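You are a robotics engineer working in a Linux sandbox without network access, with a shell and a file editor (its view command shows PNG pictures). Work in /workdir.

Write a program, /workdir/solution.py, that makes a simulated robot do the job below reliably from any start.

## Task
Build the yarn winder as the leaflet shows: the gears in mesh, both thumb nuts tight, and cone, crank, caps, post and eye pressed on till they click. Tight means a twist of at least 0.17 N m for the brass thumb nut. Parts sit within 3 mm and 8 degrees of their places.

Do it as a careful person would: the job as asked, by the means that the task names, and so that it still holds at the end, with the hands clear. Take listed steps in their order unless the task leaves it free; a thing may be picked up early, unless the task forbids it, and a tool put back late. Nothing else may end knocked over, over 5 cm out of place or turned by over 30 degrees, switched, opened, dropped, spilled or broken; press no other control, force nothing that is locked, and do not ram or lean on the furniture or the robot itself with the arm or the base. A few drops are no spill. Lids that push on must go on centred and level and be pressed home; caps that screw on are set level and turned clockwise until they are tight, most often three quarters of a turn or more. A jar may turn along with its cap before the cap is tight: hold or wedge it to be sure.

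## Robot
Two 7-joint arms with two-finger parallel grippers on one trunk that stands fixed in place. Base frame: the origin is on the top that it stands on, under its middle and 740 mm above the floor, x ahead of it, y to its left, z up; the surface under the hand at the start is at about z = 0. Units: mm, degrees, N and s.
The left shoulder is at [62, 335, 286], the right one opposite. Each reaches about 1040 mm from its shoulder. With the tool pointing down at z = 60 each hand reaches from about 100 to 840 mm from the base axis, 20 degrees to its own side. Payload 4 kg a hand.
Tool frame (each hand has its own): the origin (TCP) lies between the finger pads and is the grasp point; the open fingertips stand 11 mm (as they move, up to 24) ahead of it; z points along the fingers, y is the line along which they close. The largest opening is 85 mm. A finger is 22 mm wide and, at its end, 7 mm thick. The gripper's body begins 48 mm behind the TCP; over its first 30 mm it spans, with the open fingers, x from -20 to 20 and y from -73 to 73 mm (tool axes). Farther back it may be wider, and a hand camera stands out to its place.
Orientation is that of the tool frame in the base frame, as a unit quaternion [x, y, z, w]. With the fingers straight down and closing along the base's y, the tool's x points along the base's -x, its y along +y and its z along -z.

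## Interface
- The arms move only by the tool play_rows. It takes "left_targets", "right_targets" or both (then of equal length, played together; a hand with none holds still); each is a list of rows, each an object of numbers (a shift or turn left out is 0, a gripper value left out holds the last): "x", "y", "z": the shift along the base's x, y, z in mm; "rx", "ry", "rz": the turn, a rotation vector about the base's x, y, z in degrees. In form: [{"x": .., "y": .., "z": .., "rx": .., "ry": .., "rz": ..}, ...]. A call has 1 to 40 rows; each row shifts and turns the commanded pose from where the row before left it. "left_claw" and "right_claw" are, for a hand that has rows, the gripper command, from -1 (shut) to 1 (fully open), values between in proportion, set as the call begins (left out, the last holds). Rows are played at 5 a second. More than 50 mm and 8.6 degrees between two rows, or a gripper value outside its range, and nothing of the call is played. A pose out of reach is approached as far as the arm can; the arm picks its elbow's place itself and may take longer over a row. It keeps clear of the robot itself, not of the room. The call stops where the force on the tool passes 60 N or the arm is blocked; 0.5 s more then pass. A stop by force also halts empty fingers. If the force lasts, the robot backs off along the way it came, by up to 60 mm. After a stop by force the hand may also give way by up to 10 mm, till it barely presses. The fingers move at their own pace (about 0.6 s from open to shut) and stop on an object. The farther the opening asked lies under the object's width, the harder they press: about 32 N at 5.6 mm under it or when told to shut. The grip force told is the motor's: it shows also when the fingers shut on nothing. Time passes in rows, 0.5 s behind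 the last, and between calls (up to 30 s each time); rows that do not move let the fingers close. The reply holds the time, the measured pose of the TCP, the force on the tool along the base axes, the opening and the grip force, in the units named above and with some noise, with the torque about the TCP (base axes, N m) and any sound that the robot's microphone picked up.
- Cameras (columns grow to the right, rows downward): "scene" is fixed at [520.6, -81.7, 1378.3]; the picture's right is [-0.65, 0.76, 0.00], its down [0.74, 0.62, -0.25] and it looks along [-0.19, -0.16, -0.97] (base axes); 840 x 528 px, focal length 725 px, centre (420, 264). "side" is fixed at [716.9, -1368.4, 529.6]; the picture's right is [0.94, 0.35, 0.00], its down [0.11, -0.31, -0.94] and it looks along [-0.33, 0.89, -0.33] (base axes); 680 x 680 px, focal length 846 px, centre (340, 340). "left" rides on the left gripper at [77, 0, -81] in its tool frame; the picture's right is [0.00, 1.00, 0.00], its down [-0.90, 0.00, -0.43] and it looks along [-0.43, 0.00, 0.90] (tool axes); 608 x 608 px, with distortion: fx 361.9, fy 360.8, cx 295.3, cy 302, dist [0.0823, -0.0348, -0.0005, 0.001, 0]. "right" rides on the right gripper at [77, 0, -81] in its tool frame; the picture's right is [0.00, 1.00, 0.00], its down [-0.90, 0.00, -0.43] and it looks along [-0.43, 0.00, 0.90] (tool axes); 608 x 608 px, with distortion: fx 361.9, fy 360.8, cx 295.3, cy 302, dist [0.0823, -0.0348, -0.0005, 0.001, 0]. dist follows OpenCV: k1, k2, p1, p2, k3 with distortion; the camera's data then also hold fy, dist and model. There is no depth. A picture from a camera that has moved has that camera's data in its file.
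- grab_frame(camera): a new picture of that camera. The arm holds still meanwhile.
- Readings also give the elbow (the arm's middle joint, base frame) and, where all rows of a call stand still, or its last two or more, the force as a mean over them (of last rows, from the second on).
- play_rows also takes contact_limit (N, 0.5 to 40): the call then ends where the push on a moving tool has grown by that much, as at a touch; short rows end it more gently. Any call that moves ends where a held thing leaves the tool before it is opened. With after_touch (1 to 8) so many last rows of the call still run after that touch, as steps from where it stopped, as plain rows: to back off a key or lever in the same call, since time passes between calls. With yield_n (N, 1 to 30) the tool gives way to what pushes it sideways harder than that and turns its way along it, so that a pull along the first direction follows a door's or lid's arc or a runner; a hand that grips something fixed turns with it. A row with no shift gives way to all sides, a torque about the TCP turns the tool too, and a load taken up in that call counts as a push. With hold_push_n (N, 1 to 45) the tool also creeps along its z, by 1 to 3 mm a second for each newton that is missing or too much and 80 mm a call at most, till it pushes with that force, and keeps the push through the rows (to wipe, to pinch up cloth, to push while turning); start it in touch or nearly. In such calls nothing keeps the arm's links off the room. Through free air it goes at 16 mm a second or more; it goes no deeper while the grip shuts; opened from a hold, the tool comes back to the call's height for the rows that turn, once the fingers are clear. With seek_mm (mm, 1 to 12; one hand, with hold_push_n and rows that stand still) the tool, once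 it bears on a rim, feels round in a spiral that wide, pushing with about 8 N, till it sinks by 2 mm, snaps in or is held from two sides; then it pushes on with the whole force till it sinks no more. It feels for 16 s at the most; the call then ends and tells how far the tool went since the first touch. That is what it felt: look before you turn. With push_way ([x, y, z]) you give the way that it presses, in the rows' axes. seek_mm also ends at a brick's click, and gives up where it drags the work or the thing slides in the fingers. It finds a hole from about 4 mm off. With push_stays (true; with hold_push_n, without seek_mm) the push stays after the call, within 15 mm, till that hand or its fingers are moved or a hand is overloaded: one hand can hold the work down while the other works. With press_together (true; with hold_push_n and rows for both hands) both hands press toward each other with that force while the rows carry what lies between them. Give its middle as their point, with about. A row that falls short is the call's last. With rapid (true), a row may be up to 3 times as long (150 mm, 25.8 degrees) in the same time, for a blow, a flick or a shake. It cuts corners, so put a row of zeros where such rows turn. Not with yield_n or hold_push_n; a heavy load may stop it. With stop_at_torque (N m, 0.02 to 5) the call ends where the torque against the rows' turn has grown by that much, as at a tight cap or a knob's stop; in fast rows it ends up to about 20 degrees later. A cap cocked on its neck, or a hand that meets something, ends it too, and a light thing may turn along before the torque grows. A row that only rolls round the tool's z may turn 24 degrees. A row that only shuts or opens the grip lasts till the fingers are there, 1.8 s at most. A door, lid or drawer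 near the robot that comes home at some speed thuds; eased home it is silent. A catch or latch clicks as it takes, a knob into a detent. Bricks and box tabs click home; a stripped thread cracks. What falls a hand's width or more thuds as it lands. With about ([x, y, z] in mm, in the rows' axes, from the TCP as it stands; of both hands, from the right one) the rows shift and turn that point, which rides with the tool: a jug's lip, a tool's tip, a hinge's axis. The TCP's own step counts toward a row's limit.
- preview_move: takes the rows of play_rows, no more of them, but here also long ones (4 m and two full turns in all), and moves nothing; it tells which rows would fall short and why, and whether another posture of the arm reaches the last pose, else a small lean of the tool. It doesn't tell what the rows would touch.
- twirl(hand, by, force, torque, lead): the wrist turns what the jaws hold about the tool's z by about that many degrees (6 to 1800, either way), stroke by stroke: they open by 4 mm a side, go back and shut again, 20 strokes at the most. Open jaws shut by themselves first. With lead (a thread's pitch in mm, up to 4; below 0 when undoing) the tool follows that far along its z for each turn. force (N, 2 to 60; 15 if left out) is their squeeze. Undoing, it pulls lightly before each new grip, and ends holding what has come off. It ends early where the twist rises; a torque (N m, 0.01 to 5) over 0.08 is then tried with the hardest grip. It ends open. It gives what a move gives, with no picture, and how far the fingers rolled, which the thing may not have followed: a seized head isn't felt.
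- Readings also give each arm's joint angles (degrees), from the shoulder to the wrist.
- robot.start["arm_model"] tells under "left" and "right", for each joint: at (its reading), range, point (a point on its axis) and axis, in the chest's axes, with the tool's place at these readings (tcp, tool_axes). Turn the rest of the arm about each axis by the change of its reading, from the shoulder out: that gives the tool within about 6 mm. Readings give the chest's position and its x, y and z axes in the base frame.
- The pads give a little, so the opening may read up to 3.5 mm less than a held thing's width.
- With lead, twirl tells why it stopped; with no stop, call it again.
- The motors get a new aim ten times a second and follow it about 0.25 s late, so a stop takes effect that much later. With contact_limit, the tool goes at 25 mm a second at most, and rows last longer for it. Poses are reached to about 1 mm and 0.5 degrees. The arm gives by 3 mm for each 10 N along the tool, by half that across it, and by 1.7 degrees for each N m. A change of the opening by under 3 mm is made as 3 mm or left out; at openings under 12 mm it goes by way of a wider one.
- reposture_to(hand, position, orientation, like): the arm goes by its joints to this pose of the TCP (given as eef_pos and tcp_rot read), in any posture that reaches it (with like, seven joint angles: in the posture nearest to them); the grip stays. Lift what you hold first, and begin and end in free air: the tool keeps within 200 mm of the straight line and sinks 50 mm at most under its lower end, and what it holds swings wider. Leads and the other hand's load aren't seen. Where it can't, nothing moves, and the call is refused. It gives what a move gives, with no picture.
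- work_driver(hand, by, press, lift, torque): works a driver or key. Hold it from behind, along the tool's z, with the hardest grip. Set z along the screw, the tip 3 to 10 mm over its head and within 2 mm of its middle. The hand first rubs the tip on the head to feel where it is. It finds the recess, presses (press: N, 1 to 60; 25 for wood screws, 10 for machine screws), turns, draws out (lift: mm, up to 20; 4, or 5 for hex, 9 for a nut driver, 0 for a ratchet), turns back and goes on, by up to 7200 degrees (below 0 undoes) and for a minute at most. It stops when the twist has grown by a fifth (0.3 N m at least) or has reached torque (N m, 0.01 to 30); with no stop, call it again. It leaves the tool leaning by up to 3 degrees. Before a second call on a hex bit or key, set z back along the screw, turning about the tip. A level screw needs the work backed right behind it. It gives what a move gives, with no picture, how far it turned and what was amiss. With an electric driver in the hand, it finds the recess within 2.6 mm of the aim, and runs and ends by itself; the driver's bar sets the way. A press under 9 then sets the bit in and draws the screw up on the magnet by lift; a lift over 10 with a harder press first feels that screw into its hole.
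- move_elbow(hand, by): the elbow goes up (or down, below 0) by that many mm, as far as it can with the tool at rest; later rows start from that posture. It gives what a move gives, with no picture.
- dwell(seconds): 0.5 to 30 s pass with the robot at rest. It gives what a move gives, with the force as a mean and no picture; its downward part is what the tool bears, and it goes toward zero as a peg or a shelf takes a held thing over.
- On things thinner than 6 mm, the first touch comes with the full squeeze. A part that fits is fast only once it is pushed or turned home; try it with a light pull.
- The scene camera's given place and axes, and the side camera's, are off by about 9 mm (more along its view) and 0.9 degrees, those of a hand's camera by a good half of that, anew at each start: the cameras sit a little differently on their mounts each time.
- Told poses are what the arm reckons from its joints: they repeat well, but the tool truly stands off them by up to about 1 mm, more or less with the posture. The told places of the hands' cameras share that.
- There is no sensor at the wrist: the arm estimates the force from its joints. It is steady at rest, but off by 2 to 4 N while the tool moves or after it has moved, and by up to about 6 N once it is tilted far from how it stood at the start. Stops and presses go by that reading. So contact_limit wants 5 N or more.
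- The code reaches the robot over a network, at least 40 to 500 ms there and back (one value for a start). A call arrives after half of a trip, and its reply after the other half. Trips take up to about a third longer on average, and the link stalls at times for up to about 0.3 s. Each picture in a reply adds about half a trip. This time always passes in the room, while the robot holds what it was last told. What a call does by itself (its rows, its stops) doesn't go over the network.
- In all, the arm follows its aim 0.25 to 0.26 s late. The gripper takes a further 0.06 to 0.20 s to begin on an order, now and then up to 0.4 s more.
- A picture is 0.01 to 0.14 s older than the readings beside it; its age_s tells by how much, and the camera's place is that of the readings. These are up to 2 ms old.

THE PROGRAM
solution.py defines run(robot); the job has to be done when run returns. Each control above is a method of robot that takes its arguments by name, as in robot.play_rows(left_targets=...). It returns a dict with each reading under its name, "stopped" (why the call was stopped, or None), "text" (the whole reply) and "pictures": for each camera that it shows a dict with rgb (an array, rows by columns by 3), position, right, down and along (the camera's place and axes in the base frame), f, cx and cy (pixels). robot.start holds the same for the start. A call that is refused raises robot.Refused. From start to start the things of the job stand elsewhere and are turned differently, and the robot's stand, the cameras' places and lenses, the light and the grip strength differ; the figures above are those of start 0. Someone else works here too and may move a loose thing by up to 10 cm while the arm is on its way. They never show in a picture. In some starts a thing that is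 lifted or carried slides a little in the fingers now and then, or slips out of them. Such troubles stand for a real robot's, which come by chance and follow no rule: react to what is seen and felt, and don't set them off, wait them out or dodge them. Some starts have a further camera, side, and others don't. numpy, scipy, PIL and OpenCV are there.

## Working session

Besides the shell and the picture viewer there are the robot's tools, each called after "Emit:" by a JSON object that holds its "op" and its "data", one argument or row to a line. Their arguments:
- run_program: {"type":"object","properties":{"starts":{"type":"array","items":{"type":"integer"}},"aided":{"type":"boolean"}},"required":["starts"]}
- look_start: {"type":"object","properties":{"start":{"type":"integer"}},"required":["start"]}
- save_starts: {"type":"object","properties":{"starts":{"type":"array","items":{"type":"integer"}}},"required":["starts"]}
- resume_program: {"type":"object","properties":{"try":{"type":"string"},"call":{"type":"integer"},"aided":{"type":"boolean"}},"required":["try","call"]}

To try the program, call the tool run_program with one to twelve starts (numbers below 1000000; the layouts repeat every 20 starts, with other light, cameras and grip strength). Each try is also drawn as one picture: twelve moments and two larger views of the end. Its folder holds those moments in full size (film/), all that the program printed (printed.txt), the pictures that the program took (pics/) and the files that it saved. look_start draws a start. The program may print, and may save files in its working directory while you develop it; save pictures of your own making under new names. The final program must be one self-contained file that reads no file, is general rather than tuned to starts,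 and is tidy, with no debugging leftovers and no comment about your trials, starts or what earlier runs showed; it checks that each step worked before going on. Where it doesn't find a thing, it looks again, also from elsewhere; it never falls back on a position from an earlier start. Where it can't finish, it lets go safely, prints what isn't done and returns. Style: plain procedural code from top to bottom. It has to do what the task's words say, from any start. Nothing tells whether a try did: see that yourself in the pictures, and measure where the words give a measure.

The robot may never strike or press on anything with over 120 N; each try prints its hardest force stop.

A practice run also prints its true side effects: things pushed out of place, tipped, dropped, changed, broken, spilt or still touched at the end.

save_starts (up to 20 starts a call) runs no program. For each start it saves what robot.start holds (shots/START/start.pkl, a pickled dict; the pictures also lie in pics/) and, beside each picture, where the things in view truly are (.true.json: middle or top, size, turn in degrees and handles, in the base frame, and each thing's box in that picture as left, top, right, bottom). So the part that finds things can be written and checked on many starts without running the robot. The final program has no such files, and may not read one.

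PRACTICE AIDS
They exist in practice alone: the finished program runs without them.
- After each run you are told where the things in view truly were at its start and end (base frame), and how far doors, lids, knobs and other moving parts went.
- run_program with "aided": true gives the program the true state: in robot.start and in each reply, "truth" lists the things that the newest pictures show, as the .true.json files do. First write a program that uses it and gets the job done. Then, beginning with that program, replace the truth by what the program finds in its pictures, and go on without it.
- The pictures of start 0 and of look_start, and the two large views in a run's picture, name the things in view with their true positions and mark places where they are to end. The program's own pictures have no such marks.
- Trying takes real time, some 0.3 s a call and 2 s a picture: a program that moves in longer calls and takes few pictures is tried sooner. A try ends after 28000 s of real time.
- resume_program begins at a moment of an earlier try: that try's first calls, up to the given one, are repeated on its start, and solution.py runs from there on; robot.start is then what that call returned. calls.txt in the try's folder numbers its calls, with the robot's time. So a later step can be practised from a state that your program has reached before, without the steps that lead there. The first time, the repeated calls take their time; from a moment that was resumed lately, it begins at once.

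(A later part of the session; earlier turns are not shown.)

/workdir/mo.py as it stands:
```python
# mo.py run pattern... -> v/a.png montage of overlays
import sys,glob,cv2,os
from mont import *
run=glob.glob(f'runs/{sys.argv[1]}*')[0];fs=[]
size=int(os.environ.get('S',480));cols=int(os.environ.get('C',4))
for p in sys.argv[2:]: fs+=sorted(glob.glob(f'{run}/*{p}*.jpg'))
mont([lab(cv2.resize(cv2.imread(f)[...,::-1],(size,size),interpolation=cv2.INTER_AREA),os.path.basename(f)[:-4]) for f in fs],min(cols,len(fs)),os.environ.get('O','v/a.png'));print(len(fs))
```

```bash
cd /workdir && cat src/e_motion.py src/f_find.py
```

```text
# ---------------------------------------------------------------- moving

HEIGHTS = (110, 150, 200, 250, 310, 380)
PARKING = ((430, 340, 0), (300, 430, 0), (210, 560, -15))


def listen(reply):
    world.click_heard |= any(sound in reply["text"].partition("heard:")[2] for sound in ("snap", "click"))


def command(control, **arguments):
    """Calls a control of the robot and keeps its readings. Returns why it stopped early, or None."""
    world.now = getattr(world.robot, control)(**arguments)
    world.calls += 1  #D
    listen(world.now)
    for h in HANDS if len(world.things) > 4 and not control == "preview_move" else []:  #D
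        if link_room(h, joints(h)) < 5 and world.calls % 1 == 0 and vars(world).get("lr") != round(link_room(h, joints(h))): world.lr = round(link_room(h, joints(h))); log("LINKS", h, world.lr, joints(h))  #D
    if world.now["stopped"] and "as much as was asked" not in world.now["stopped"] and "amount asked" not in world.now["stopped"] and "bears again" not in world.now["stopped"]: log("   stopped:", control, world.now["stopped"])  #D
    if "sound" in world.now["text"] or "heard" in world.now["text"]: log("   SOUND", said())  #D
    for thing in world.things:
        if thing.hand:
            thing.T = tool(thing.hand) @ thing.in_hand
            if opening(thing.hand) < 0.6 * thing.width:
                lose(thing)
                raise Setback(f"the {thing.kind} slipped out of the fingers")
    return world.now["stopped"]


def lose(part):
    """Takes a part off the map and notes where to begin the search for it."""
    world.things, world.last_seen = all_but(part), part.T[:3, 3]


def held_by(hand):
    return next((thing for thing in world.things if thing.hand == hand), None)


def as_rows(steps):
    return [dict(zip(("x", "y", "z", "rx", "ry", "rz"), map(float, step))) for step in steps]


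def play(hand, steps, width=None, **options):
    """Plays steps of the tool, with the jaws told to go to a width. Returns why it stopped early, or None."""
    if width is not None:
        options[hand + "_claw"] = float(np.clip(width / 42.5 - 1, -1, 1))
    for i in range(0, len(steps), 40):
        stopped = command("play_rows", **{hand + "_targets": as_rows(steps[i:i + 40])}, **options)
        if stopped:
            return stopped
    return None


def still(count):
    return [np.zeros(6)] * count


def steps_along(start, poses, pace):
    """The fewest allowed steps through a dense list of poses."""
    steps, reached, previous = [], start, start
    for T in poses:
        step = step_between(reached, T)
        if norm(step[:3]) > pace or norm(step[3:]) > 8.3:
            steps.append(step_between(reached, previous))
            reached = previous
        previous = T
    return steps + [step_between(reached, previous)]


def go_straight(hand, goal, width=None, pace=30, **options):
    start = tool(hand)
    poses = [start] + line(start, goal, pace, 8)
    return play(hand, [step_between(a, b) for a, b in zip(poses, poses[1:])], width, **options)


def set_jaws(hand, width):
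    play(hand, still(1), width)


def room_at(hand, T, cloud, width):
    """How much room the hand and its load have at pose T."""
    boxes, load = hand_boxes(width), held_by(hand)
    room = min(clearance(boxes, T, cloud), above_table(boxes, T) + 3)
    if load:
        boxes, at = part_boxes(load.kind), T @ load.in_hand
        room = min(room, clearance(boxes, at, cloud), above_table(boxes, at) + 3)
    return room


def joint_path(hand, q1, q2):
    count = int(np.abs(q2 - q1).sum() / 2) + 2
    Q = np.linspace(q1, q2, count)
    return Q, list(forward(world.arms[hand], Q)[2])


def over(hand, T, height, style):
    """A pose at a height over T. From style 1 on the fingers point down; styles 2 and 3 draw the hand in."""
    outward = (T[:3, 3] - world.arms[hand].shoulder) * (1, 1, 0)
    shift = unit(outward) * (np.clip(norm(outward), 320, 520 if style < 3 else 330) - norm(outward)) * (style > 1)
    turn = unit(np.cross(T[:3, 2], (0, 0, -1))) * (180 - lean(T)) * (style > 0)
    return stepped(T, np.r_[shift[:2], max(height - T[2, 3], 0), turn])


def posture_from(hand, q, T):
    """The posture that grows out of q on a short way to pose T, or None where that meets a joint's end."""
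    arm, Q = world.arms[hand], q[None]
    for between in line(forward(arm, Q)[2][0], T, 120, 30):
        Q, exact = converge(arm, Q, between)
    return Q[0] if exact[0] and joint_room(arm, Q).min() > -4 and abs(Q[0, 6] - q[6]) < 180 else None


def is_free(hand, poses, cloud, width):
    """Whether a path keeps its distance from all things; near its ends it may be as close as they are."""
    ends = [(T, room_at(hand, T, cloud, width)) for T in (poses[0], poses[-1])]
    for T in poses[2::2]:
        needed = min([18] + [room - 2 + 0.1 * norm(T[:2, 3] - end[:2, 3]) for end, room in ends])
        if room_at(hand, T, cloud, width) < needed:
            return False
    return True


def headroom(T, width):
    """How close the hand comes to what stands tall on its way straight up from pose T."""
    return min(clearance(hand_boxes(width), raised(T, height), world.tall) for height in (60, 120, 190, 260))


def in_the_open(hand, T, cloud, width):
    """Pose T, or where something overhangs it, a pose beside it from which the way up is free."""
    if headroom(T, width) < 24:
        for distance, way in itertools.product((30, 70, 130, 200), range(0, 360, 45)):
            aside = pose(apply(spin(way), (distance, 0, distance / 4))) @ T
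            if (headroom(aside, width) >= 24 and room_at(hand, aside, cloud, width) >= 12 and len(postures(hand, aside))
                    and is_free(hand, [T] + line(T, aside, 10), cloud, width)):
                return aside
    return T


def arms_apart(hand, q):
    return cdist(links(hand, q)[2:], links(other_hand(hand), joints(other_hand(hand)))).min()


def kept_low(hand, poses, cloud, width):
    """The same way with a load, but no higher than is needed to pass over things."""
    poses = poses[:-1:2] + poses[-1:]
    heights = np.array([T[2, 3] for T in poses])
    needed, least = heights.copy(), heights[[0, -1]].min()
    for i in range(1, len(poses) - 1):
        while needed[i] > least and room_at(hand, raised(poses[i], needed[i] - 10 - heights[i]), cloud, width) > 25:
            needed[i] -= 10
    way = np.cumsum([0] + [norm(step_between(a, b) * (1, 1, 0, 1, 1, 1)) for a, b in zip(poses, poses[1:])])
    needed = np.clip(np.max(needed - 1.5 * np.abs(way[:, None] - way), axis=1), least, heights)
    poses = [raised(T, change) for T, change in zip(poses, needed - heights)]
    return [T for a, b in zip(poses, poses[1:]) for T in line(a, b, 10, 2)]


def routes(hand, goal, cloud, width):
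    """Yields ways to the goal as lists of legs: out, up, across with the joints turning evenly, down and in."""
    start, arm, tried = tool(hand), world.arms[hand], []
    step = step_between(start, goal)
    if norm(step[:3]) < 200 and norm(step[3:]) < 50:
        yield [line(start, goal, 10, 2)]
    outside = [in_the_open(hand, T, cloud, width) for T in (start, goal)]
    low, high = sorted(min(T[2, 3], 400) for T in outside)
    heights = [high] + sorted((z for z in HEIGHTS if z > low and abs(z - high) > 15), key=lambda z: (z < high, abs(z - high)))
    for styles, height in itertools.product(((0, 0), (1, 1), (2, 2), (3, 2), (2, 3)), heights):
        ends = np.array([over(hand, T, height, style) for T, style in zip(outside, styles)])
        if any(np.abs(ends - earlier).max() < 0.05 for earlier in tried):
            continue
        tried.append(ends)
        first, last = posture_from(hand, joints(hand), ends[0]), postures(hand, ends[1])
        if first is None or not len(last):
            continue
        for q in last[np.argsort(strain(arm, last) + 0.3 * np.abs(last - first).sum(axis=1))][:2]:
            Q, across = joint_path(hand, first, q)
            final = posture_from(hand, q, goal)
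            if final is None:
                continue
            gap = min(130, arms_apart(hand, joints(hand)) - 10, arms_apart(hand, final) - 10)
            room = min(0, link_room(hand, joints(hand)) - 5)
            if all(link_room(hand, between) > room and arms_apart(hand, between) > gap for between in Q[::10]):
                across = [raised(T, max(height - T[2, 3], 0)) for T in across[1:-1]] + [ends[1]]
                out, back_in = line(start, outside[0], 10, 2), line(outside[1], goal, 10, 2)
                up, down = line(outside[0], ends[0], 10, 2), line(ends[1], outside[1], 10, 2)
                if held_by(hand):
                    yield [out, kept_low(hand, out[-1:] + up + across + down, cloud, width), back_in]
                yield [out, up, across, down, back_in]


def is_in_reach(hand, steps):
    """Asks the robot whether it can follow the steps."""
    poses = list(itertools.accumulate(steps, stepped, initial=tool(hand)))
    poses = [poses[i] for i in np.unique(np.linspace(0, len(steps), 41).round().astype(int))]
    rows = as_rows([step_between(a, b) for a, b in zip(poses, poses[1:])])
    text = world.robot.preview_move(**{hand + "_targets": rows})["text"]
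    world.calls += 1  #D
    if "short" in text: log("   preview:", text[:300])  #D
    return "short" not in text


def is_at(hand, goal):
    step = step_between(tool(hand), goal)
    return norm(step[:3]) < 5 and norm(step[3:]) < 3


def play_route(hand, steps, width):
    """Plays a way through the air. An elbow that may stray to the wall is watched and brought up again."""
    count = 40 if off_wall(world.arms[hand].shoulder) > 480 else 3
    for i in range(0, len(steps), count):
        stopped = play(hand, steps[i:i + count], width)
        upright = postures(hand, tool(hand))[:1]
        if len(upright) and off_wall(links(hand, joints(hand))[5]) < min(140, off_wall(links(hand, upright[0])[5]) - 15):
            before = joints(hand), off_wall(links(hand, joints(hand))[5])  #D
            command("move_elbow", hand=hand, by=100)
            log("   elbow", hand, before[0].round(), round(before[1]), "to", joints(hand).round(), round(off_wall(links(hand, joints(hand))[5])))  #D
        if stopped:
            return


def follow_route(hand, goal, width):
    cloud, widest, tries = obstacles(), max(opening(hand), width or 0), 0
    for legs in routes(hand, goal, cloud, widest):
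        if not is_free(hand, [tool(hand)] + [T for leg in legs for T in leg], cloud, widest):
            continue
        steps, start = [], tool(hand)
        for leg in legs:
            if norm(step_between(start, leg[-1])) > 0.01 or len(leg) > 1:
                steps += steps_along(start, leg, 28 if held_by(hand) else 45) + still(1)
            start = leg[-1]
        if not steps:
            return True
        if is_in_reach(hand, steps):
            play_route(hand, steps, width)
            return is_at(hand, goal)
        tries += 1
        if tries == 8:
            break
    return False


def change_posture(hand):
    """Takes the arm back into its easiest posture, high up and well off the wall."""
    foot, high = world.arms[hand].shoulder * (1, 1, 0), over(hand, tool(hand), 380, 1)
    for turn in (0, 20, -20, 40, -40, 60, -60, 80, -80):
        home = pose(foot) @ spin(heading(high[:3, 3] - foot) + turn) @ pointing((420, 0, 380), 180)
        q = easiest_posture(hand, home)
        if q is None or off_wall(home[:3, 3]) < 320 or arms_apart(hand, q) < 200:
            continue
        if any(follow_route(hand, T, None) for T in (home, pose(home[:3, 3] - high[:3, 3]) @ high)):
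            if np.abs(joints(hand) - q).max() < 20:
                return True
            log("   reposture", hand, joints(hand).round(), q.round())  #D
            try:
                return not command("reposture_to", hand=hand, position=home[:3, 3].tolist(), like=q.tolist(),
                                   orientation=Rotation.from_matrix(home[:3, :3]).as_quat().tolist())
            except world.robot.Refused as e:
                log("   refused", e)  #D
                return False
    return False


def travel(hand, goal, width=None):
    """Takes the tool to a pose in free air. Tells whether it got there."""
    q = easiest_posture(hand, goal)
    if q is None:
        return False
    world.last_hand = hand
    make_way(other_hand(hand), np.vstack([links(hand, between) for between in np.linspace(joints(hand), q, 5)]))
    if follow_route(hand, goal, width):
        room, best_room = joint_room(world.arms[hand], np.array([joints(hand), q])).min(axis=1)
        if np.abs(joints(hand) - q).max() > 45: log("   posture", hand, joints(hand).round(), q.round())  #D
        if room > min(best_room - 8, 6):
            return True
    return change_posture(hand) and follow_route(hand, goal, width) or is_at(hand, goal)


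def make_way(hand, points):
    """Parks an idle arm if it is near the points that the other arm is about to pass."""
    def distance(q):
        return cdist(links(hand, q)[2:], points).min()

    now = distance(joints(hand))
    if now > 250:
        return
    shoulder, cloud, choices = world.arms[hand].shoulder, obstacles(), []
    for azimuth, (radius, height, tilt) in itertools.product(range(-100, 141, 20), PARKING):
        T = pose(shoulder * (1, 1, 0)) @ spin(azimuth * np.sign(shoulder[1])) @ pointing((radius, 0, height), 180, tilt)
        q = easiest_posture(hand, T)
        if q is not None and distance(q) > now + 20 and room_at(hand, T, cloud, 85) >= 25:
            choices.append((min(distance(q), 330) + 0.1 * (radius - abs(azimuth - 80)), T))
    for _, T in sorted(choices, key=lambda choice: -choice[0])[:8]:
        if follow_route(hand, T, None):
            return
# ---------------------------------------------------------------- finding the base and the room

def purple(view):
    return (view.lab[..., 1] - view.lab[..., 2] > 30) & (view.clear > 0)


def spot_base(view):
    """Lays the base's outline over the purple that a view shows. Returns how well it is filled, and its pose."""
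    ground = np.stack(np.meshgrid(np.arange(-100, 900, 4), np.arange(-800, 800, 4), [12]), axis=-1)[:, :, 0]
    pixels = project(view, ground)
    cover = sample(np.float32(purple(view)), pixels) * in_sight(view, pixels)
    patch = np.stack(np.meshgrid(np.arange(-136, 137, 4), np.arange(-136, 137, 4), [0]), axis=-1)[:, :, 0]
    best = (0, 0, (0, 0))
    for yaw in range(-180, 0, 3):
        outside = np.max(np.abs(apply(spin(-yaw), patch)[..., :2]) - (110, 40), axis=-1)
        kernel = (outside <= 0) * 1.0 - (np.abs(outside - 14) < 6)
        fill = cv2.filter2D(np.float32(cover), -1, np.float32(kernel / np.sum(outside <= 0)))
        best = max(best, (fill.max(), yaw, np.unravel_index(fill.argmax(), fill.shape)))
    return best[0], pose(ground[best[2]] * (1, 1, 0)) @ spin(best[1])


def find_base():
    """The rough pose of the base. Where the arms hide it, they draw back and all cameras look."""
    best = spot_base(world.first_views["scene"])
    for radius, yaw in ((330, 180), (330, 90), (330, 270), (480, 180)):
        if best[0] > 0.75:
            break
        for hand in HANDS:
            foot = world.arms[hand].shoulder * (1, 1, 0)
            follow_route(hand, pose(foot) @ spin(heading(tool(hand)[:3, 3] - foot)) @ pointing((radius, 0, 380), yaw), None)
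        best = max([best] + [spot_base(photograph(name)) for name in ("scene", *HANDS)], key=lambda found: found[0])
    log("base spotted", best[0], fmt(best[1]))  #D
    if best[0] < 0.45:
        raise Setback("the base was not found")
    return best[1]


def lay_out_room():
    """Places the wall, and for now the leaflet, by the base."""
    world.room = world.base.T
    world.wall = np.r_[-world.room[:3, 1], world.room[:3, 1] @ world.room[:3, 3] + 340]
    world.leaflet.T = world.room @ pose((0, 160, 0))
    note_room()


def view_from(hand, T):
    """A stand-in for the view that a hand's camera would have at tool pose T."""
    first = world.first_views[hand]
    return Record(**{**vars(first), "told": T @ inv(first.tool) @ first.told})


def look_down(target, height, worth, hands=HANDS):
    """Takes a picture of a place, from the viewpoint at a height over it that is worth most. None if there is no way."""
    cloud, options = obstacles(), []
    for hand, yaw, tilt in itertools.product(hands, range(0, 360, 30), (20, 0, -25, -45)):
        T = pointing((0, 0, target[2] + height), yaw, tilt)
        T = pose(target - on_level(view_from(hand, T), [(304, 225)], target[2])[0]) @ T
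        cost = effort(hand, [T, raised(T, 50)], 85, cloud, 25) + 30 * (hand != world.last_hand)
        if cost < np.inf:
            options.append((worth(view_from(hand, T)) * np.exp(-cost / 250), hand, T))
    for _, hand, T in sorted(options, key=lambda option: -option[0])[:4]:
        if travel(hand, T, 85):
            return photograph(hand)
    return None


def fit_base(views, spread):
    """Fits the base and the camera's mount together, first by colour and then by edges. Returns the score."""
    for view in views:
        view.outline = cv2.GaussianBlur(np.float32(purple(view)) * 60, (0, 0), 1)[..., None]
    start = world.base.T
    spread = (spread, spread, 0.1, 0, 0, spread / 4)
    T = fit_thing(world.base, views, spread, reaches=(30, 20, 12, 8, 4), calibrate=True, layer="outline")[0]
    world.base.T, score = fit_thing(world.base, views, spread, T, reaches=(4, 3, 2, 1.5, 1.5), calibrate=True)
    log("fit base", views[0].name, len(views), step_between(start, world.base.T), world.mounts[views[0].name], "%.2f" % score)  #D
    return score


def novelty(view, earlier_views):
    return min([norm(step_between(view.told, earlier.told)[3:]) for earlier in earlier_views] + [110])


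def calibrate(hand, base_known):
    """Finds how a hand's camera sits on its mount, from views of the base taken from different sides."""
    views = []

    def worth(view):
        corners = in_sight(view, project(view, apply(world.base.T, SHAPES["base"].hulls[0])), 25)
        return (0.05 + corners.mean()) * novelty(view, views)

    for count in range(6):
        view = look_down(world.base.T[:3, 3], 135, worth, [hand])
        if view is None:
            break
        fill, T = spot_base(view)
        log("calib view", hand, fmt(view.tool), "fill %.2f" % fill, step_between(world.base.T, T))  #D
        if fill > 0.75 and norm(T[:3, 3] - world.base.T[:3, 3]) > 35:
            views, base_known = [], False
        if fill > 0.75 and not base_known:
            world.base.T = T
        views.append(view)
        if len(views) >= 3:
            world.mounts.pop(hand, None)
            if fit_base(views, 0.3 if base_known else 10) > 0.4:
                for v in views: keep("calib", v, None, 304, 1)  #D
                return views
    raise Setback(f"the {hand} camera could not be checked on the base")


def find_leaflet(views):
    """Tries the leaflet's outline and panels at all likely places, and fits the best."""
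    scores, start = 0, world.room @ pose((0, 165, 0))
    shifts = np.array(list(itertools.product(range(-72, 73, 4), range(-32, 33, 4), [0])))
    for view in views:
        points = visible_edges(view, [Record(kind="leaflet", T=start)], [])[0][::4]
        light = view.lab[..., 0]
        lines = np.minimum(np.hypot(cv2.Sobel(light, -1, 1, 0), cv2.Sobel(light, -1, 0, 1)), 25) * view.clear
        lines = cv2.GaussianBlur(lines, (0, 0), 1.5) - cv2.GaussianBlur(lines, (0, 0), 6)
        if len(points):
            pixels = [project(view, apply(start @ spin(yaw) @ inv(start), points) + shifts[:, None] @ start[:3, :3].T)
                      for yaw in range(-4, 5)]
            scores = scores + np.array([np.sum(sample(lines, p) * in_sight(view, p), axis=1) for p in pixels])
    yaw, shift = np.unravel_index(np.argmax(scores), np.shape(scores))
    start = start @ pose(shifts[shift], (0, 0, yaw - 4))
    world.leaflet.T, score = fit_thing(world.leaflet, views, (4, 4, 0.1, 0, 0, 1), start, reaches=(4, 2, 1.5))
    log("leaflet", fmt(inv(world.room) @ start), fmt(inv(world.room) @ world.leaflet.T), "%.2f" % score)  #D
    note_room()


def set_up(robot):
    """Gets to know the arms, the cameras and the room. Returns the pictures taken on the way."""
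    vars(world).update(robot=robot, now=robot.start, mounts={}, things=[], barred=[], click_heard=False, last_hand=None,
                       last_seen=None, setbacks=0, winder_lost=False, wall=np.array([-1, 0, 0, 2000]), built={})
    world.calls, world.shots = 0, []  #D
    world.arms = {hand: read_arm(robot.start, hand) for hand in HANDS}
    world.first_views = {name: make_view(name, robot.start["pictures"][name]) for name in ("scene", *HANDS)}
    add_thing("pole", np.eye(4))
    for hand in HANDS:
        add_thing("foot", pose(world.arms[hand].shoulder * (1, 1, 0)))
    note_room()
    world.base = world.built["base"] = add_thing("base", find_base())
    world.leaflet = add_thing("leaflet", np.eye(4))
    lay_out_room()
    first, second = sorted(HANDS, key=lambda hand: abs(norm(world.arms[hand].shoulder - world.base.T[:3, 3]) - 520))
    views = calibrate(first, False)
    lay_out_room()
    views += calibrate(second, True)
    find_leaflet(views)
    return views
```

```bash
cd /workdir && cat src/c_vision.py; ls runs/028_start49 | head -80; cat dev/debug.py dev/chaos.py
```

```text
# ---------------------------------------------------------------- measuring in pictures

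def make_view(name, picture):
    axes = np.stack([picture["right"], picture["down"], picture["along"]], axis=1)
    told = pose(picture["position"], Rotation.from_matrix(axes).as_rotvec(degrees=True))
    smooth = cv2.GaussianBlur(picture["rgb"].astype(np.float32) / 255, (0, 0), 0.6)
    lens = np.array([[picture["f"], 0, picture["cx"]], [0, picture.get("fy", picture["f"]), picture["cy"]], [0, 0, 1]])
    view = Record(name=name, told=told, lens=lens, dist=np.array(picture.get("dist", np.zeros(5)), float),
                  rgb=picture["rgb"], lab=cv2.cvtColor(smooth, cv2.COLOR_RGB2Lab), size=np.array(smooth.shape[1::-1]),
                  clear=np.ones(smooth.shape[:2], np.uint8))
    if name in HANDS:
        view.tool, view.opening = tool(name), opening(name)
        mask_fingers(view)
    return view


def photograph(name):
    reply = world.robot.grab_frame(camera=name)
    listen(reply)
    view = make_view(name, reply["pictures"][name])
    note_shot(view, reply)  #D
    return view


def camera(view, mount=None):
    """The camera's pose, corrected for the way it sits on its mount."""
    mount = world.mounts.get(view.name, np.zeros(6)) if mount is None else mount
    return view.told @ pose(mount[:3], mount[3:])


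def project(view, points, mount=None):
    local = apply(inv(camera(view, mount)), points)
    flat = local[..., :2] / np.maximum(local[..., 2:], 5)
    k1, k2, p1, p2, k3 = view.dist
    r = np.minimum(np.sum(flat ** 2, axis=-1, keepdims=True), 2)
    gain = 1 + r * (k1 + r * (k2 + r * k3)) + 2 * np.clip(flat, -1.5, 1.5) @ [[p2], [p1]]
    return (flat * gain + r * (p2, p1)) * np.diag(view.lens)[:2] + view.lens[:2, 2]


def on_level(view, pixels, height):
    """Where the rays through these pixels meet a level plane."""
    C = camera(view)
    flat = cv2.undistortPoints(np.array(pixels, float).reshape(-1, 1, 2), view.lens, view.dist)[:, 0]
    rays = np.c_[flat, np.ones(len(flat))] @ C[:3, :3].T
    return C[:3, 3] + rays * (height - C[2, 3]) / np.minimum(rays[:, 2:], -0.02)


def paint(view, image, solids, value, corner=0):
    """Draws convex clouds of points into an image that begins at a corner pixel of the view."""
    points, C = np.vstack(solids), camera(view)
    pixels = np.round((project(view, points) - corner) * 8).astype(np.int32)
    ahead, ends = (points - C[:3, 3]) @ C[:3, 2] > 5, np.cumsum([len(solid) for solid in solids])[:-1]
    for outline, kept in zip(np.split(pixels, ends), np.split(ahead, ends)):
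        if kept.sum() > 2:
            cv2.fillConvexPoly(image, cv2.convexHull(outline[kept]), value, shift=3)
    return image


def mask_fingers(view):
    signs = np.array(list(itertools.product((-1, 1), repeat=3)))
    boxes = finger_boxes(view.opening) + [box((-22, 22), (-80, 80), (-90, -55))]
    solids = [apply(view.tool, each[:3] + signs * each[3:6]) for each in boxes]
    view.clear = cv2.erode(paint(view, np.ones_like(view.clear), solids, 0), np.ones((5, 5)))


def sample(image, pixels):
    pixels = np.float32(pixels)
    values = cv2.remap(image, pixels.reshape(len(pixels), -1, 2), None, cv2.INTER_LINEAR, borderMode=cv2.BORDER_REPLICATE)
    return values.reshape(pixels.shape[:-1] + image.shape[2:])


def in_sight(view, pixels, border=6):
    inside = np.all((pixels > border) & (pixels < view.size - border), axis=-1)
    index = np.clip(np.round(pixels).astype(int), 0, view.size - 1)
    return inside & (view.clear[index[..., 1], index[..., 0]] > 0)


def hidden(shape, eye, points, owner=None):
    """Which points lie behind a solid of the shape, seen from the eye (all in the shape's frame)."""
    rays = unit(points - eye)
    offset = shape.middle - eye
    near = np.flatnonzero(norm(np.cross(rays, offset), axis=1) < shape.radius)
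    result = np.zeros(len(points), bool)
    if len(near):
        at_point = points[near] @ shape.planes[:, :3].T + shape.planes[:, 3] + 0.15
        change = shape.planes[:, :3] @ eye + shape.planes[:, 3] + 0.15 - at_point
        crossing = -at_point / np.where(np.abs(change) < 1e-9, 1e-9, change)
        enters = np.maximum.reduceat(np.where(change < 0, crossing, 0), shape.first_plane, axis=1)
        leaves = np.minimum.reduceat(np.where(change < 0, 1, crossing), shape.first_plane, axis=1)
        hit = np.maximum(enters, 0) < np.minimum(leaves, 1)
        if owner is not None:
            hit &= owner[near, None] != np.arange(hit.shape[1])
        result[near] = hit.any(axis=1)
    return result


def visible_edges(view, things, others):
    """The points on the things' edges that the view should show: also their pixels, normals and foreshortening."""
    eye = camera(view)[:3, 3]
    points, along = [], []
    for thing in things:
        shape, local_eye = SHAPES[thing.kind], apply(inv(thing.T), eye)
        sight = local_eye - shape.points
        front1, front2 = np.sum(shape.face1 * sight, axis=1) > 0, np.sum(shape.face2 * sight, axis=1) > 0
        index = np.flatnonzero((front1 != front2) | (front1 & shape.sharp))
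        index = index[in_sight(view, project(view, apply(thing.T, shape.points[index])))]
        index = index[~hidden(shape, local_eye, shape.points[index], shape.owner[index])]
        for other in [*things, *others]:
            if other is not thing and len(index):
                back = inv(other.T)
                index = index[~hidden(SHAPES[other.kind], apply(back, eye), apply(back @ thing.T, shape.points[index]))]
        points.append(apply(thing.T, shape.points[index]))
        along.append(shape.along[index] @ thing.T[:3, :3].T)
    points, along = np.vstack(points), np.vstack(along)
    pixels = project(view, points)
    tangent = unit(project(view, points + 0.5 * along) - pixels)
    return points, pixels, tangent[:, ::-1] * (1, -1), norm(np.cross(along, unit(points - eye)), axis=1)


def nearest_edges(image, pixels, normals, reach):
    """For each pixel: how far along its normal an edge lies in the image, and how clear that edge is."""
    steps = np.arange(-reach - 1, reach + 1.1, 0.5)
    across = pixels[:, None] + steps[:, None] * normals[:, None]
    profile = sum(sample(image, across + k * normals[:, None, ::-1] * (1, -1)) for k in (-1, 0, 1)) / 3
    slope = norm(profile[:, 2:] - profile[:, :-2], axis=2)
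    inner = slope[:, 1:-1]
    peak = (inner >= slope[:, 2:]) & (inner >= slope[:, :-2])
    best = np.argmax(peak * inner / (inner + 6) * np.exp(-(steps[2:-2] / reach) ** 2), axis=1)
    rows = np.arange(len(best))
    before, top, after = (slope[rows, best + i] for i in range(3))
    offset = steps[best + 2] + 0.25 * (before - after) / np.minimum(before - 2 * top + after, -1e-6)
    return np.clip(offset, -reach - 1, reach + 1), peak[rows, best] * top ** 2 / (top ** 2 + 9)


def fit_edges(things, views, spread, reaches=(5, 3, 2, 1.5), frame=None, others=(), calibrate=False, layer="lab"):
    """Finds the motion that lays the things' edges on those of the pictures, and a score from 0 to 1.

    spread: how far they may be off, in shifts and turns along the axes of frame (level axes if left out).
    With calibrate, the mount of the views' camera is corrected as well.
    """
    frame = pose(things[0].T[:3, 3]) if frame is None else frame
    name = views[0].name
    first_mount = world.mounts.get(name, np.zeros(6))
    spread = np.r_[spread, np.array([5, 5, 5, 0.6, 0.6, 0.6]) * calibrate]
    free = np.flatnonzero(spread)
    x = np.zeros(12)
    score = 0.0

    def motion(x):
        return frame @ pose(x[:3], x[3:6]) @ inv(frame)

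    def misses(x):
        mount = first_mount + x[6:] if calibrate else None
        return np.concatenate([np.sum((project(view, apply(motion(x), points), mount) - found) * normals, axis=1)
                               for view, points, found, normals in seen])

    for reach in reaches:
        seen, weights = [], []
        moved = [Record(kind=thing.kind, T=motion(x) @ thing.T) for thing in things]
        for view in views:
            points, pixels, normals, length = visible_edges(view, moved, others)
            if len(points) >= 8:
                offset, weight = nearest_edges(getattr(view, layer), pixels, normals, reach)
                seen.append((view, apply(inv(motion(x)), points), pixels + normals * offset[:, None], normals))
                weights.append([weight * length, length])
        if not seen:
            return np.eye(4), 0.0
        clarity, length = np.hstack(weights)
        miss = misses(x)
        slopes = np.stack([(misses(x + 0.01 * np.eye(12)[i]) - miss) / 0.01 for i in free], axis=1)
        prior = 1 / spread[free] ** 2
        change = np.zeros(len(free))
        for width in (1, 0.6, 0.4, 0.3):
            weight = clarity / (1 + ((miss + slopes @ change) / (width * reach)) ** 2) ** 2
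            change = -np.linalg.solve(slopes.T @ (slopes * weight[:, None]) + np.diag(prior),
                                      slopes.T @ (weight * miss) + prior * x[free])
        x[free] += change
        score = np.sum(clarity * np.exp(-(miss + slopes @ change) ** 2)) / length.sum()
        if calibrate:
            world.mounts[name] = first_mount + x[6:]
    return motion(x), score


def all_but(*things):
    return [thing for thing in world.things if all(thing is not skipped for skipped in things)]


def fit_thing(thing, views, spread, start=None, **options):
    """The pose of one thing in the pictures, and its score."""
    start = thing.T if start is None else start
    motion, score = fit_edges([Record(kind=thing.kind, T=start)], views, spread, others=all_but(thing), **options)
    return motion @ start, score
calls.txt
film
film.png
log.txt
o003_calib.jpg
o006_calib.jpg
o012_take_bush.jpg
o016_exam0_bush.jpg
o016_exam1_bush.jpg
o016_exam2_bush.jpg
o017_take_bush.jpg
o018_line_bush.jpg
o019_done_bush.jpg
o020_take_bush.jpg
o021_down_bush.jpg
o022_take_bush.jpg
o023_line_bush.jpg
o024_done_bush.jpg
o025_take_bush.jpg
o026_down_bush.jpg
o027_take_bush.jpg
o028_line_bush.jpg
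o029_done_bush.jpg
o030_take_pinion.jpg
o031_line_pinion.jpg
o032_done_pinion.jpg
o033_take_double_gear.jpg
o037_exam0_double_gear.jpg
o037_exam1_double_gear.jpg
o037_exam2_double_gear.jpg
o038_take_double_gear.jpg
o039_down_double_gear.jpg
o040_take_double_gear.jpg
o041_take_double_gear.jpg
o042_line_double_gear.jpg
o043_done_double_gear.jpg
o044_take_drive_gear.jpg
o045_take_drive_gear.jpg
o046_take_drive_gear.jpg
o047_take_drive_gear.jpg
o048_down_drive_gear.jpg
o049_take_drive_gear.jpg
o050_line_drive_gear.jpg
o051_done_drive_gear.jpg
o052_take_spacer.jpg
o053_line_spacer.jpg
o054_done_spacer.jpg
o055_take_spacer.jpg
o059_exam0_spacer.jpg
o059_exam1_spacer.jpg
o059_exam2_spacer.jpg
o060_take_spacer.jpg
o061_line_spacer.jpg
o062_done_spacer.jpg
o063_take_bridge.jpg
o067_exam0_bridge.jpg
o067_exam1_bridge.jpg
o067_exam2_bridge.jpg
pics
printed.txt
shots.pkl
solution.py
state_bridge_0.pkl
state_bridge_1.pkl
state_bridge_10.pkl
state_bridge_11.pkl
state_bridge_12.pkl
state_bridge_13.pkl
state_bridge_14.pkl
state_bridge_15.pkl
state_bridge_2.pkl
state_bridge_3.pkl
state_bridge_4.pkl
state_bridge_5.pkl
state_bridge_6.pkl
state_bridge_7.pkl
state_bridge_8.pkl
state_bridge_9.pkl
state_double_gear_0.pkl
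state_double_gear_1.pkl
import time as _time, pickle as _pickle
np.set_printoptions(precision=1, suppress=True, linewidth=200)
def log(*a):
    with open('log.txt','a') as f: print(f"[{world.now['time']:.0f}s c{world.calls} p{len(world.shots)}]", *a, file=f)
def fmt(T):
    return f"({T[0,3]:.1f},{T[1,3]:.1f},{T[2,3]:.1f}) yaw {heading(T[:3,0]):.1f} lean {lean(T):.1f}"
def overlay(view, things, centre=None, half=100, zoom=3):
    c = np.array([304, 304]) if centre is None else np.round(project(view, np.array(centre, float))).astype(int)
    M = np.float32([[zoom, 0, (half - c[0]) * zoom], [0, zoom, (half - c[1]) * zoom]])
    im = cv2.warpAffine(view.rgb, M, (int(2 * half * zoom), int(2 * half * zoom)), flags=cv2.INTER_CUBIC)
    if things:
        for p in visible_edges(view, things, [])[1]:
            cv2.circle(im, tuple(np.round(((p - c + half) * zoom) * 16).astype(int)), 12, (255, 0, 0), -1, cv2.LINE_AA, 4)
    return im
def keep(name, view, centre=None, half=100, zoom=3, more=[]):
    if hasattr(view, 'rec'): view.rec.tag = (name, [(t.kind, t.T.copy(), t.hand) for t in world.things], dict(world.mounts))
    cv2.imwrite(f"o{len(world.shots):03d}_{name.replace(' ','_')}.jpg", overlay(view, world.things + more, centre, half, zoom)[..., ::-1], [1, 92])
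def readings(hand):
    r = world.now
    return f"F {r.get(hand+'_mean force', r[hand+'_ft_force'])} M {r[hand+'_torque']} w {r[hand+'_gripper_width']} g {r[hand+'_grip_force']}"
def said():
    return ' | '.join(l for l in world.now['text'].split('\n') if not l.startswith(('left_', 'right_', 'chest', 'time', 'left joints', 'right joints')))
def dump_shots():
    _pickle.dump([{k: x for k, x in vars(v).items() if k in ('name','told','lens','dist','rgb','tool','opening','tag','truth')} for v in world.shots], open('shots.pkl', 'wb'))
LIMIT = [170, 2500]
def note_shot(view, reply):
    view.truth = reply.get('truth'); view.rec = Record(**{k: x for k, x in vars(view).items() if k in ('name','told','lens','dist','rgb','tool','opening','truth')}); world.shots.append(view.rec)
    if len(world.shots) > LIMIT[0] or world.calls > LIMIT[1]: raise KeyboardInterrupt('dev budget')
def save_state(name):
    d = {k:v for k,v in vars(world).items() if k not in('robot','shots','now','postures','first_views')}
    d['first_views'] = {n: Record(**{k: x for k, x in vars(v).items() if k in ('name','told','lens','dist','size','clear','tool','opening')}) for n, v in world.first_views.items()}
    d['count'] = len(world.shots) + world.calls
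    _pickle.dump(d, open(f'state_{name.replace(" ","_")}_{world.setbacks}.pkl','wb'))
_run = run
def run(robot):
    t0 = _time.time()
    try: _run(robot)
    finally:
        log('END real %.0f cpu %.0f' % (_time.time() - t0, _time.process_time()))
        if DUMP: dump_shots()
DUMP = True
LIMIT[:] = [300, 4000]
RNG = np.random.default_rng()
DROPS = {}
_play_route = play_route
def play_route(hand, steps, width):
    part = held_by(hand)
    if not part or len(steps) < 5 or RNG.random() > (0.33 if not DROPS.get(part.kind) else 0.05): return _play_route(hand, steps, width)
    DROPS[part.kind] = 1
    k = int(RNG.uniform(0.1, 0.95) * len(steps))
    _play_route(hand, steps[:k], None)
    part.hand = None
    log("DROP", part.kind, k, len(steps), fmt(inv(world.base.T) @ part.T))
    play(hand, (steps[k:] + still(3))[:3], min(part.width + 25, 85))
    lose(part)
    raise Setback("dropped")
_examine = examine
def examine(suspect):
    _examine(suspect)
    t = [e for v in world.shots[-3:] for e in v.truth or [] if norm(e["centre"] - suspect.point) < 30 and suspect.kind.split()[-1] in e["name"]]
    if suspect.certainty: log("   truth", t[:1] and (t[0]["name"], t[0]["tilt"], np.array(t[0]["centre"]) - apply(suspect.T, SHAPES[suspect.kind].middle)), "at", apply(inv(world.base.T) @ suspect.T, SHAPES[suspect.kind].middle))
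```

```bash
cd /workdir && S=420 C=4 python3 mo.py 028_start49 o063 o067 && cp v/a.png v/b.png; cat fake.py | head -120; cat t57.py; cat rs.py
```

```text
4
"""offline planner test: python3 fake.py layout[,layout..] [drop kind attitude-index x y]"""
import pickle,sys,time,os
exec(open('solution.py').read())
LOG=[]
def log(*a):
    LOG.append(' '.join(map(str,a)))
    if os.environ.get('V'): print('   ',LOG[-1][:200])
def keep(*a): pass
def save_state(n): pass
def readings(h): return ''
def said(): return ''
class Fake:
    class Refused(Exception): pass
    def __init__(s,start): s.start=start; s.q={h:np.array(start[h+'_joint angles'],float) for h in HANDS}; s.w={h:85. for h in HANDS}; s.t=0
    def reply(s,stopped=None):
        r={'stopped':stopped,'text':'','time':s.t}
        for h in HANDS:
            T=forward(world.arms[h],s.q[h][None])[2][0]
            r[h+'_eef_pos']=T[:3,3]; r[h+'_tcp_rot']=Rotation.from_matrix(T[:3,:3]).as_quat(); r[h+'_joint angles']=s.q[h]; r[h+'_gripper_width']=s.w[h]
        return r
    def meets(s,h,q):
        d=lambda q:cdist(links(h,q)[2:],links(other_hand(h),s.q[other_hand(h)])).min()
        return d(q)<135 and d(q)<d(s.q[h])-3
    def walk(s,h,rows):
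        arm=world.arms[h]; q=s.q[h]; T=forward(arm,q[None])[2][0]
        for r in rows:
            G=stepped(T,np.array([r[k] for k in ('x','y','z','rx','ry','rz')]))
            for B in line(T,G,60,12):
                Q,ok=converge(arm,q[None],B); Q=q+wrap(Q-q); P=postures(h,B)
                if len(P):
                    i=np.argmin(np.abs(P-Q).sum(axis=1)+0.3*strain(arm,P))
                    if np.abs(P[i]-Q[0]).max()<45: Q,ok=P[i][None],[True]
                if not ok[0] or joint_room(arm,Q).min()<-2: return q,'short: reach'
                if s.meets(h,Q[0]): return q,'short: other arm'
                q=Q[0]
            T=G
        return q,None
    def play_rows(s,**k):
        h='left' if 'left_targets' in k else 'right'
        s.q[h],why=s.walk(h,k[h+'_targets']); s.t+=0.5+len(k[h+'_targets'])/5
        if h+'_claw' in k: s.w[h]=(k[h+'_claw']+1)*42.5
        if held_by(h): s.w[h]=held_by(h).width
        return s.reply(why)
    def preview_move(s,**k):
        h='left' if 'left_targets' in k else 'right'
        return {'text':s.walk(h,k[h+'_targets'])[1] or 'ok'}
    def move_elbow(s,hand,by):
        s.q[hand]=postures(hand,tool(hand))[np.argmin(np.abs(postures(hand,tool(hand))-s.q[hand]).sum(axis=1)+3*strain(world.arms[hand],postures(hand,tool(hand))))]; return s.reply()
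    def reposture_to(s,hand,position,orientation,like):
        if any(s.meets(hand,q) for q in np.linspace(s.q[hand],like,8)[-1:]): raise s.Refused('other arm')
        s.q[hand]=np.array(like); s.t+=5; return s.reply()
def photograph(h): return None
def look_at_loose_part(p,v): pass
def look_at_held_part(p,v): pass
def look_at_winder(v): pass
def look_at_support(s,v): pass
_set_jaws=set_jaws
def set_jaws(h,w):
    if w==0 and GRIP: world.robot.w[h]=GRIP[0]; world.now=world.robot.reply()
    else: _set_jaws(h,w)
GRIP=[]; _grip=grip
def grip(part,hand,grasp):
    GRIP[:]=[grasp.hold.width]; _grip(part,hand,grasp); GRIP[:]=[]
def work_down(part,step,seat):
    go_straight(part.hand,seat@inv(part.in_hand)); return is_at(part.hand,seat@inv(part.in_hand))
def push(h,f,**k): world.click_heard=True
def screw_down(part,step,seat):
    T=tool(part.hand); go_straight(part.hand,T@spin(step.sweep)); ok=is_at(part.hand,T@spin(step.sweep)); go_straight(part.hand,T); return ok
def height_as_seen(part,step,seat,hand):
    part.hand,part.T,world.built[step.name]=None,seat,part; set_jaws(hand,part.width+8); go_straight(hand,raised(tool(hand),50)); return 0
def load(n):
    start=pickle.load(open(f'shots/{n}/start.pkl','rb')); things=pickle.load(open(f'v/map{n}.pkl','rb')); robot=Fake(start)
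    src=open('solution.py').read(); init=src[src.index('    vars(world).update(robot=robot'):src.index('    world.calls, world.shots')]
    exec(init.strip(),globals(),{'robot':robot}); world.calls,world.shots=0,[]
    world.arms={h:read_arm(start,h) for h in HANDS}; world.now=robot.reply()
    for k,T in things:
        t=add_thing(k,T)
        if k=='eye' and lean(T)>10: t.T=raised(T,-apply(T,SHAPES[k].corners)[:,2].min())
        if k=='base': world.base=world.built['base']=t
        if k=='leaflet': world.leaflet=t
    L=world.leaflet.T; lay_out_room(); world.leaflet.T=L; note_room(); LOG.clear()
import builtins,io,contextlib
def go(steps):
    t0=time.time(); res='OK'
    with contextlib.redirect_stdout(sys.stdout if os.environ.get('V') else io.StringIO()):
        try:
            for step in steps: build(step)
        except DeadEnd as e: res=f'DEAD {e}'
    step=''; notes=[]
    for l in LOG:
        if l.startswith('STEP'): step=l[5:].split(' call')[0][:-2]
        if l.startswith('SETBACK'): notes.append(step+':'+l[8:])
    det={}
    for l in LOG:
        if l.startswith('detour'): k=l.split(' left')[0].split(' right')[0][7:]; det[k]=det.get(k,0)+1
    cnt={x:notes.count(x) for x in notes}
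    return f"{res} cpu {time.time()-t0:.0f} t {world.robot.t:.0f} prev-short {sum('short' in l for l in LOG)} repost {sum('reposture' in l for l in LOG)} detours {det} {cnt or ''}"
if __name__=='__main__':
    for n in sys.argv[1].split(','):
        load(int(n)); print(n,go(STEPS),flush=True)
"""offline: fetch the sampled dropped parts (poses from truth-ish fits) in their layouts"""
import sys
exec(open("fake.py").read().split("if __name__")[0])
fits=pickle.load(open('v/fits.pkl','rb'))
for n,(id,kind,T,things) in enumerate(fits):
    if len(sys.argv)==2 and '.' not in sys.argv[1]:
        if n%2!=int(sys.argv[1]): continue
    elif id not in sys.argv[1:]: continue
    load(int(id.split('.')[0])%20); step=step_for(kind)
    base=[T for k,T,fx in things if k=='base'][0]; T=world.base.T@inv(base)@T
    nb=sum(fx and k in COLOURS for k,_,fx in things)
    for s in STEPS[:min(nb,STEPS.index(step))]:
        p=(loose_parts(s.kind) or [add_thing(s.kind,None)])[0]; p.T=seat_of(s); world.built[s.name]=p
    for s in STEPS[nb:STEPS.index(step)]:
        world.things=all_but(*loose_parts(s.kind)[:1])
    for p in loose_parts(kind)[1:]: world.things=all_but(p)
    part=(loose_parts(kind) or [add_thing(kind,T)])[0]; part.T=T
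    for p in loose_parts():
        if p is not part and overlap(p,part): world.things=all_but(p)
    gap=cdist(apply(T,SHAPES[kind].cloud),obstacles(part)).min(); t0=time.time()
    step=Record(**{**vars(step),'on':'base','place':inv(world.base.T)@seat_of(step)})
    r=go([step])
    print(id,kind,fmt(inv(world.base.T)@T),'gap %.0f'%gap,r.replace('prev-short','ps'),[l.split(' (')[0].split()[-1] for l in LOG if l.startswith('detour')][:6],flush=True)
# usage: rs.py statefile firststep [laststep]  -> solution.py that resumes there
import sys,base64,zlib,subprocess
data=base64.b64encode(zlib.compress(open(sys.argv[1],'rb').read())).decode()
last=sys.argv[3] if len(sys.argv)>3 else 'eye'
open('dev/state.py','w').write(f'''STATE="{data}"
def _run(robot):
    import base64, zlib
    vars(world).update(_pickle.loads(zlib.decompress(base64.b64decode(STATE))))
    world.robot, world.now, world.shots, world.postures = robot, robot.start, [], {{}}
    world.calls = vars(world).get('count', 0)
    if 'first_views' not in vars(world): world.first_views = {{h: photograph(h) for h in HANDS}}; world.last_seen = None
    names = [s.name for s in STEPS]
    try:
        for step in STEPS[names.index({sys.argv[2]!r}):names.index({last!r}) + 1]: build(step)
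    except DeadEnd as e: log('DEAD END', e)
    clear_hands()
''')
subprocess.run(['python3','mk.py','dev/state.py'])
```

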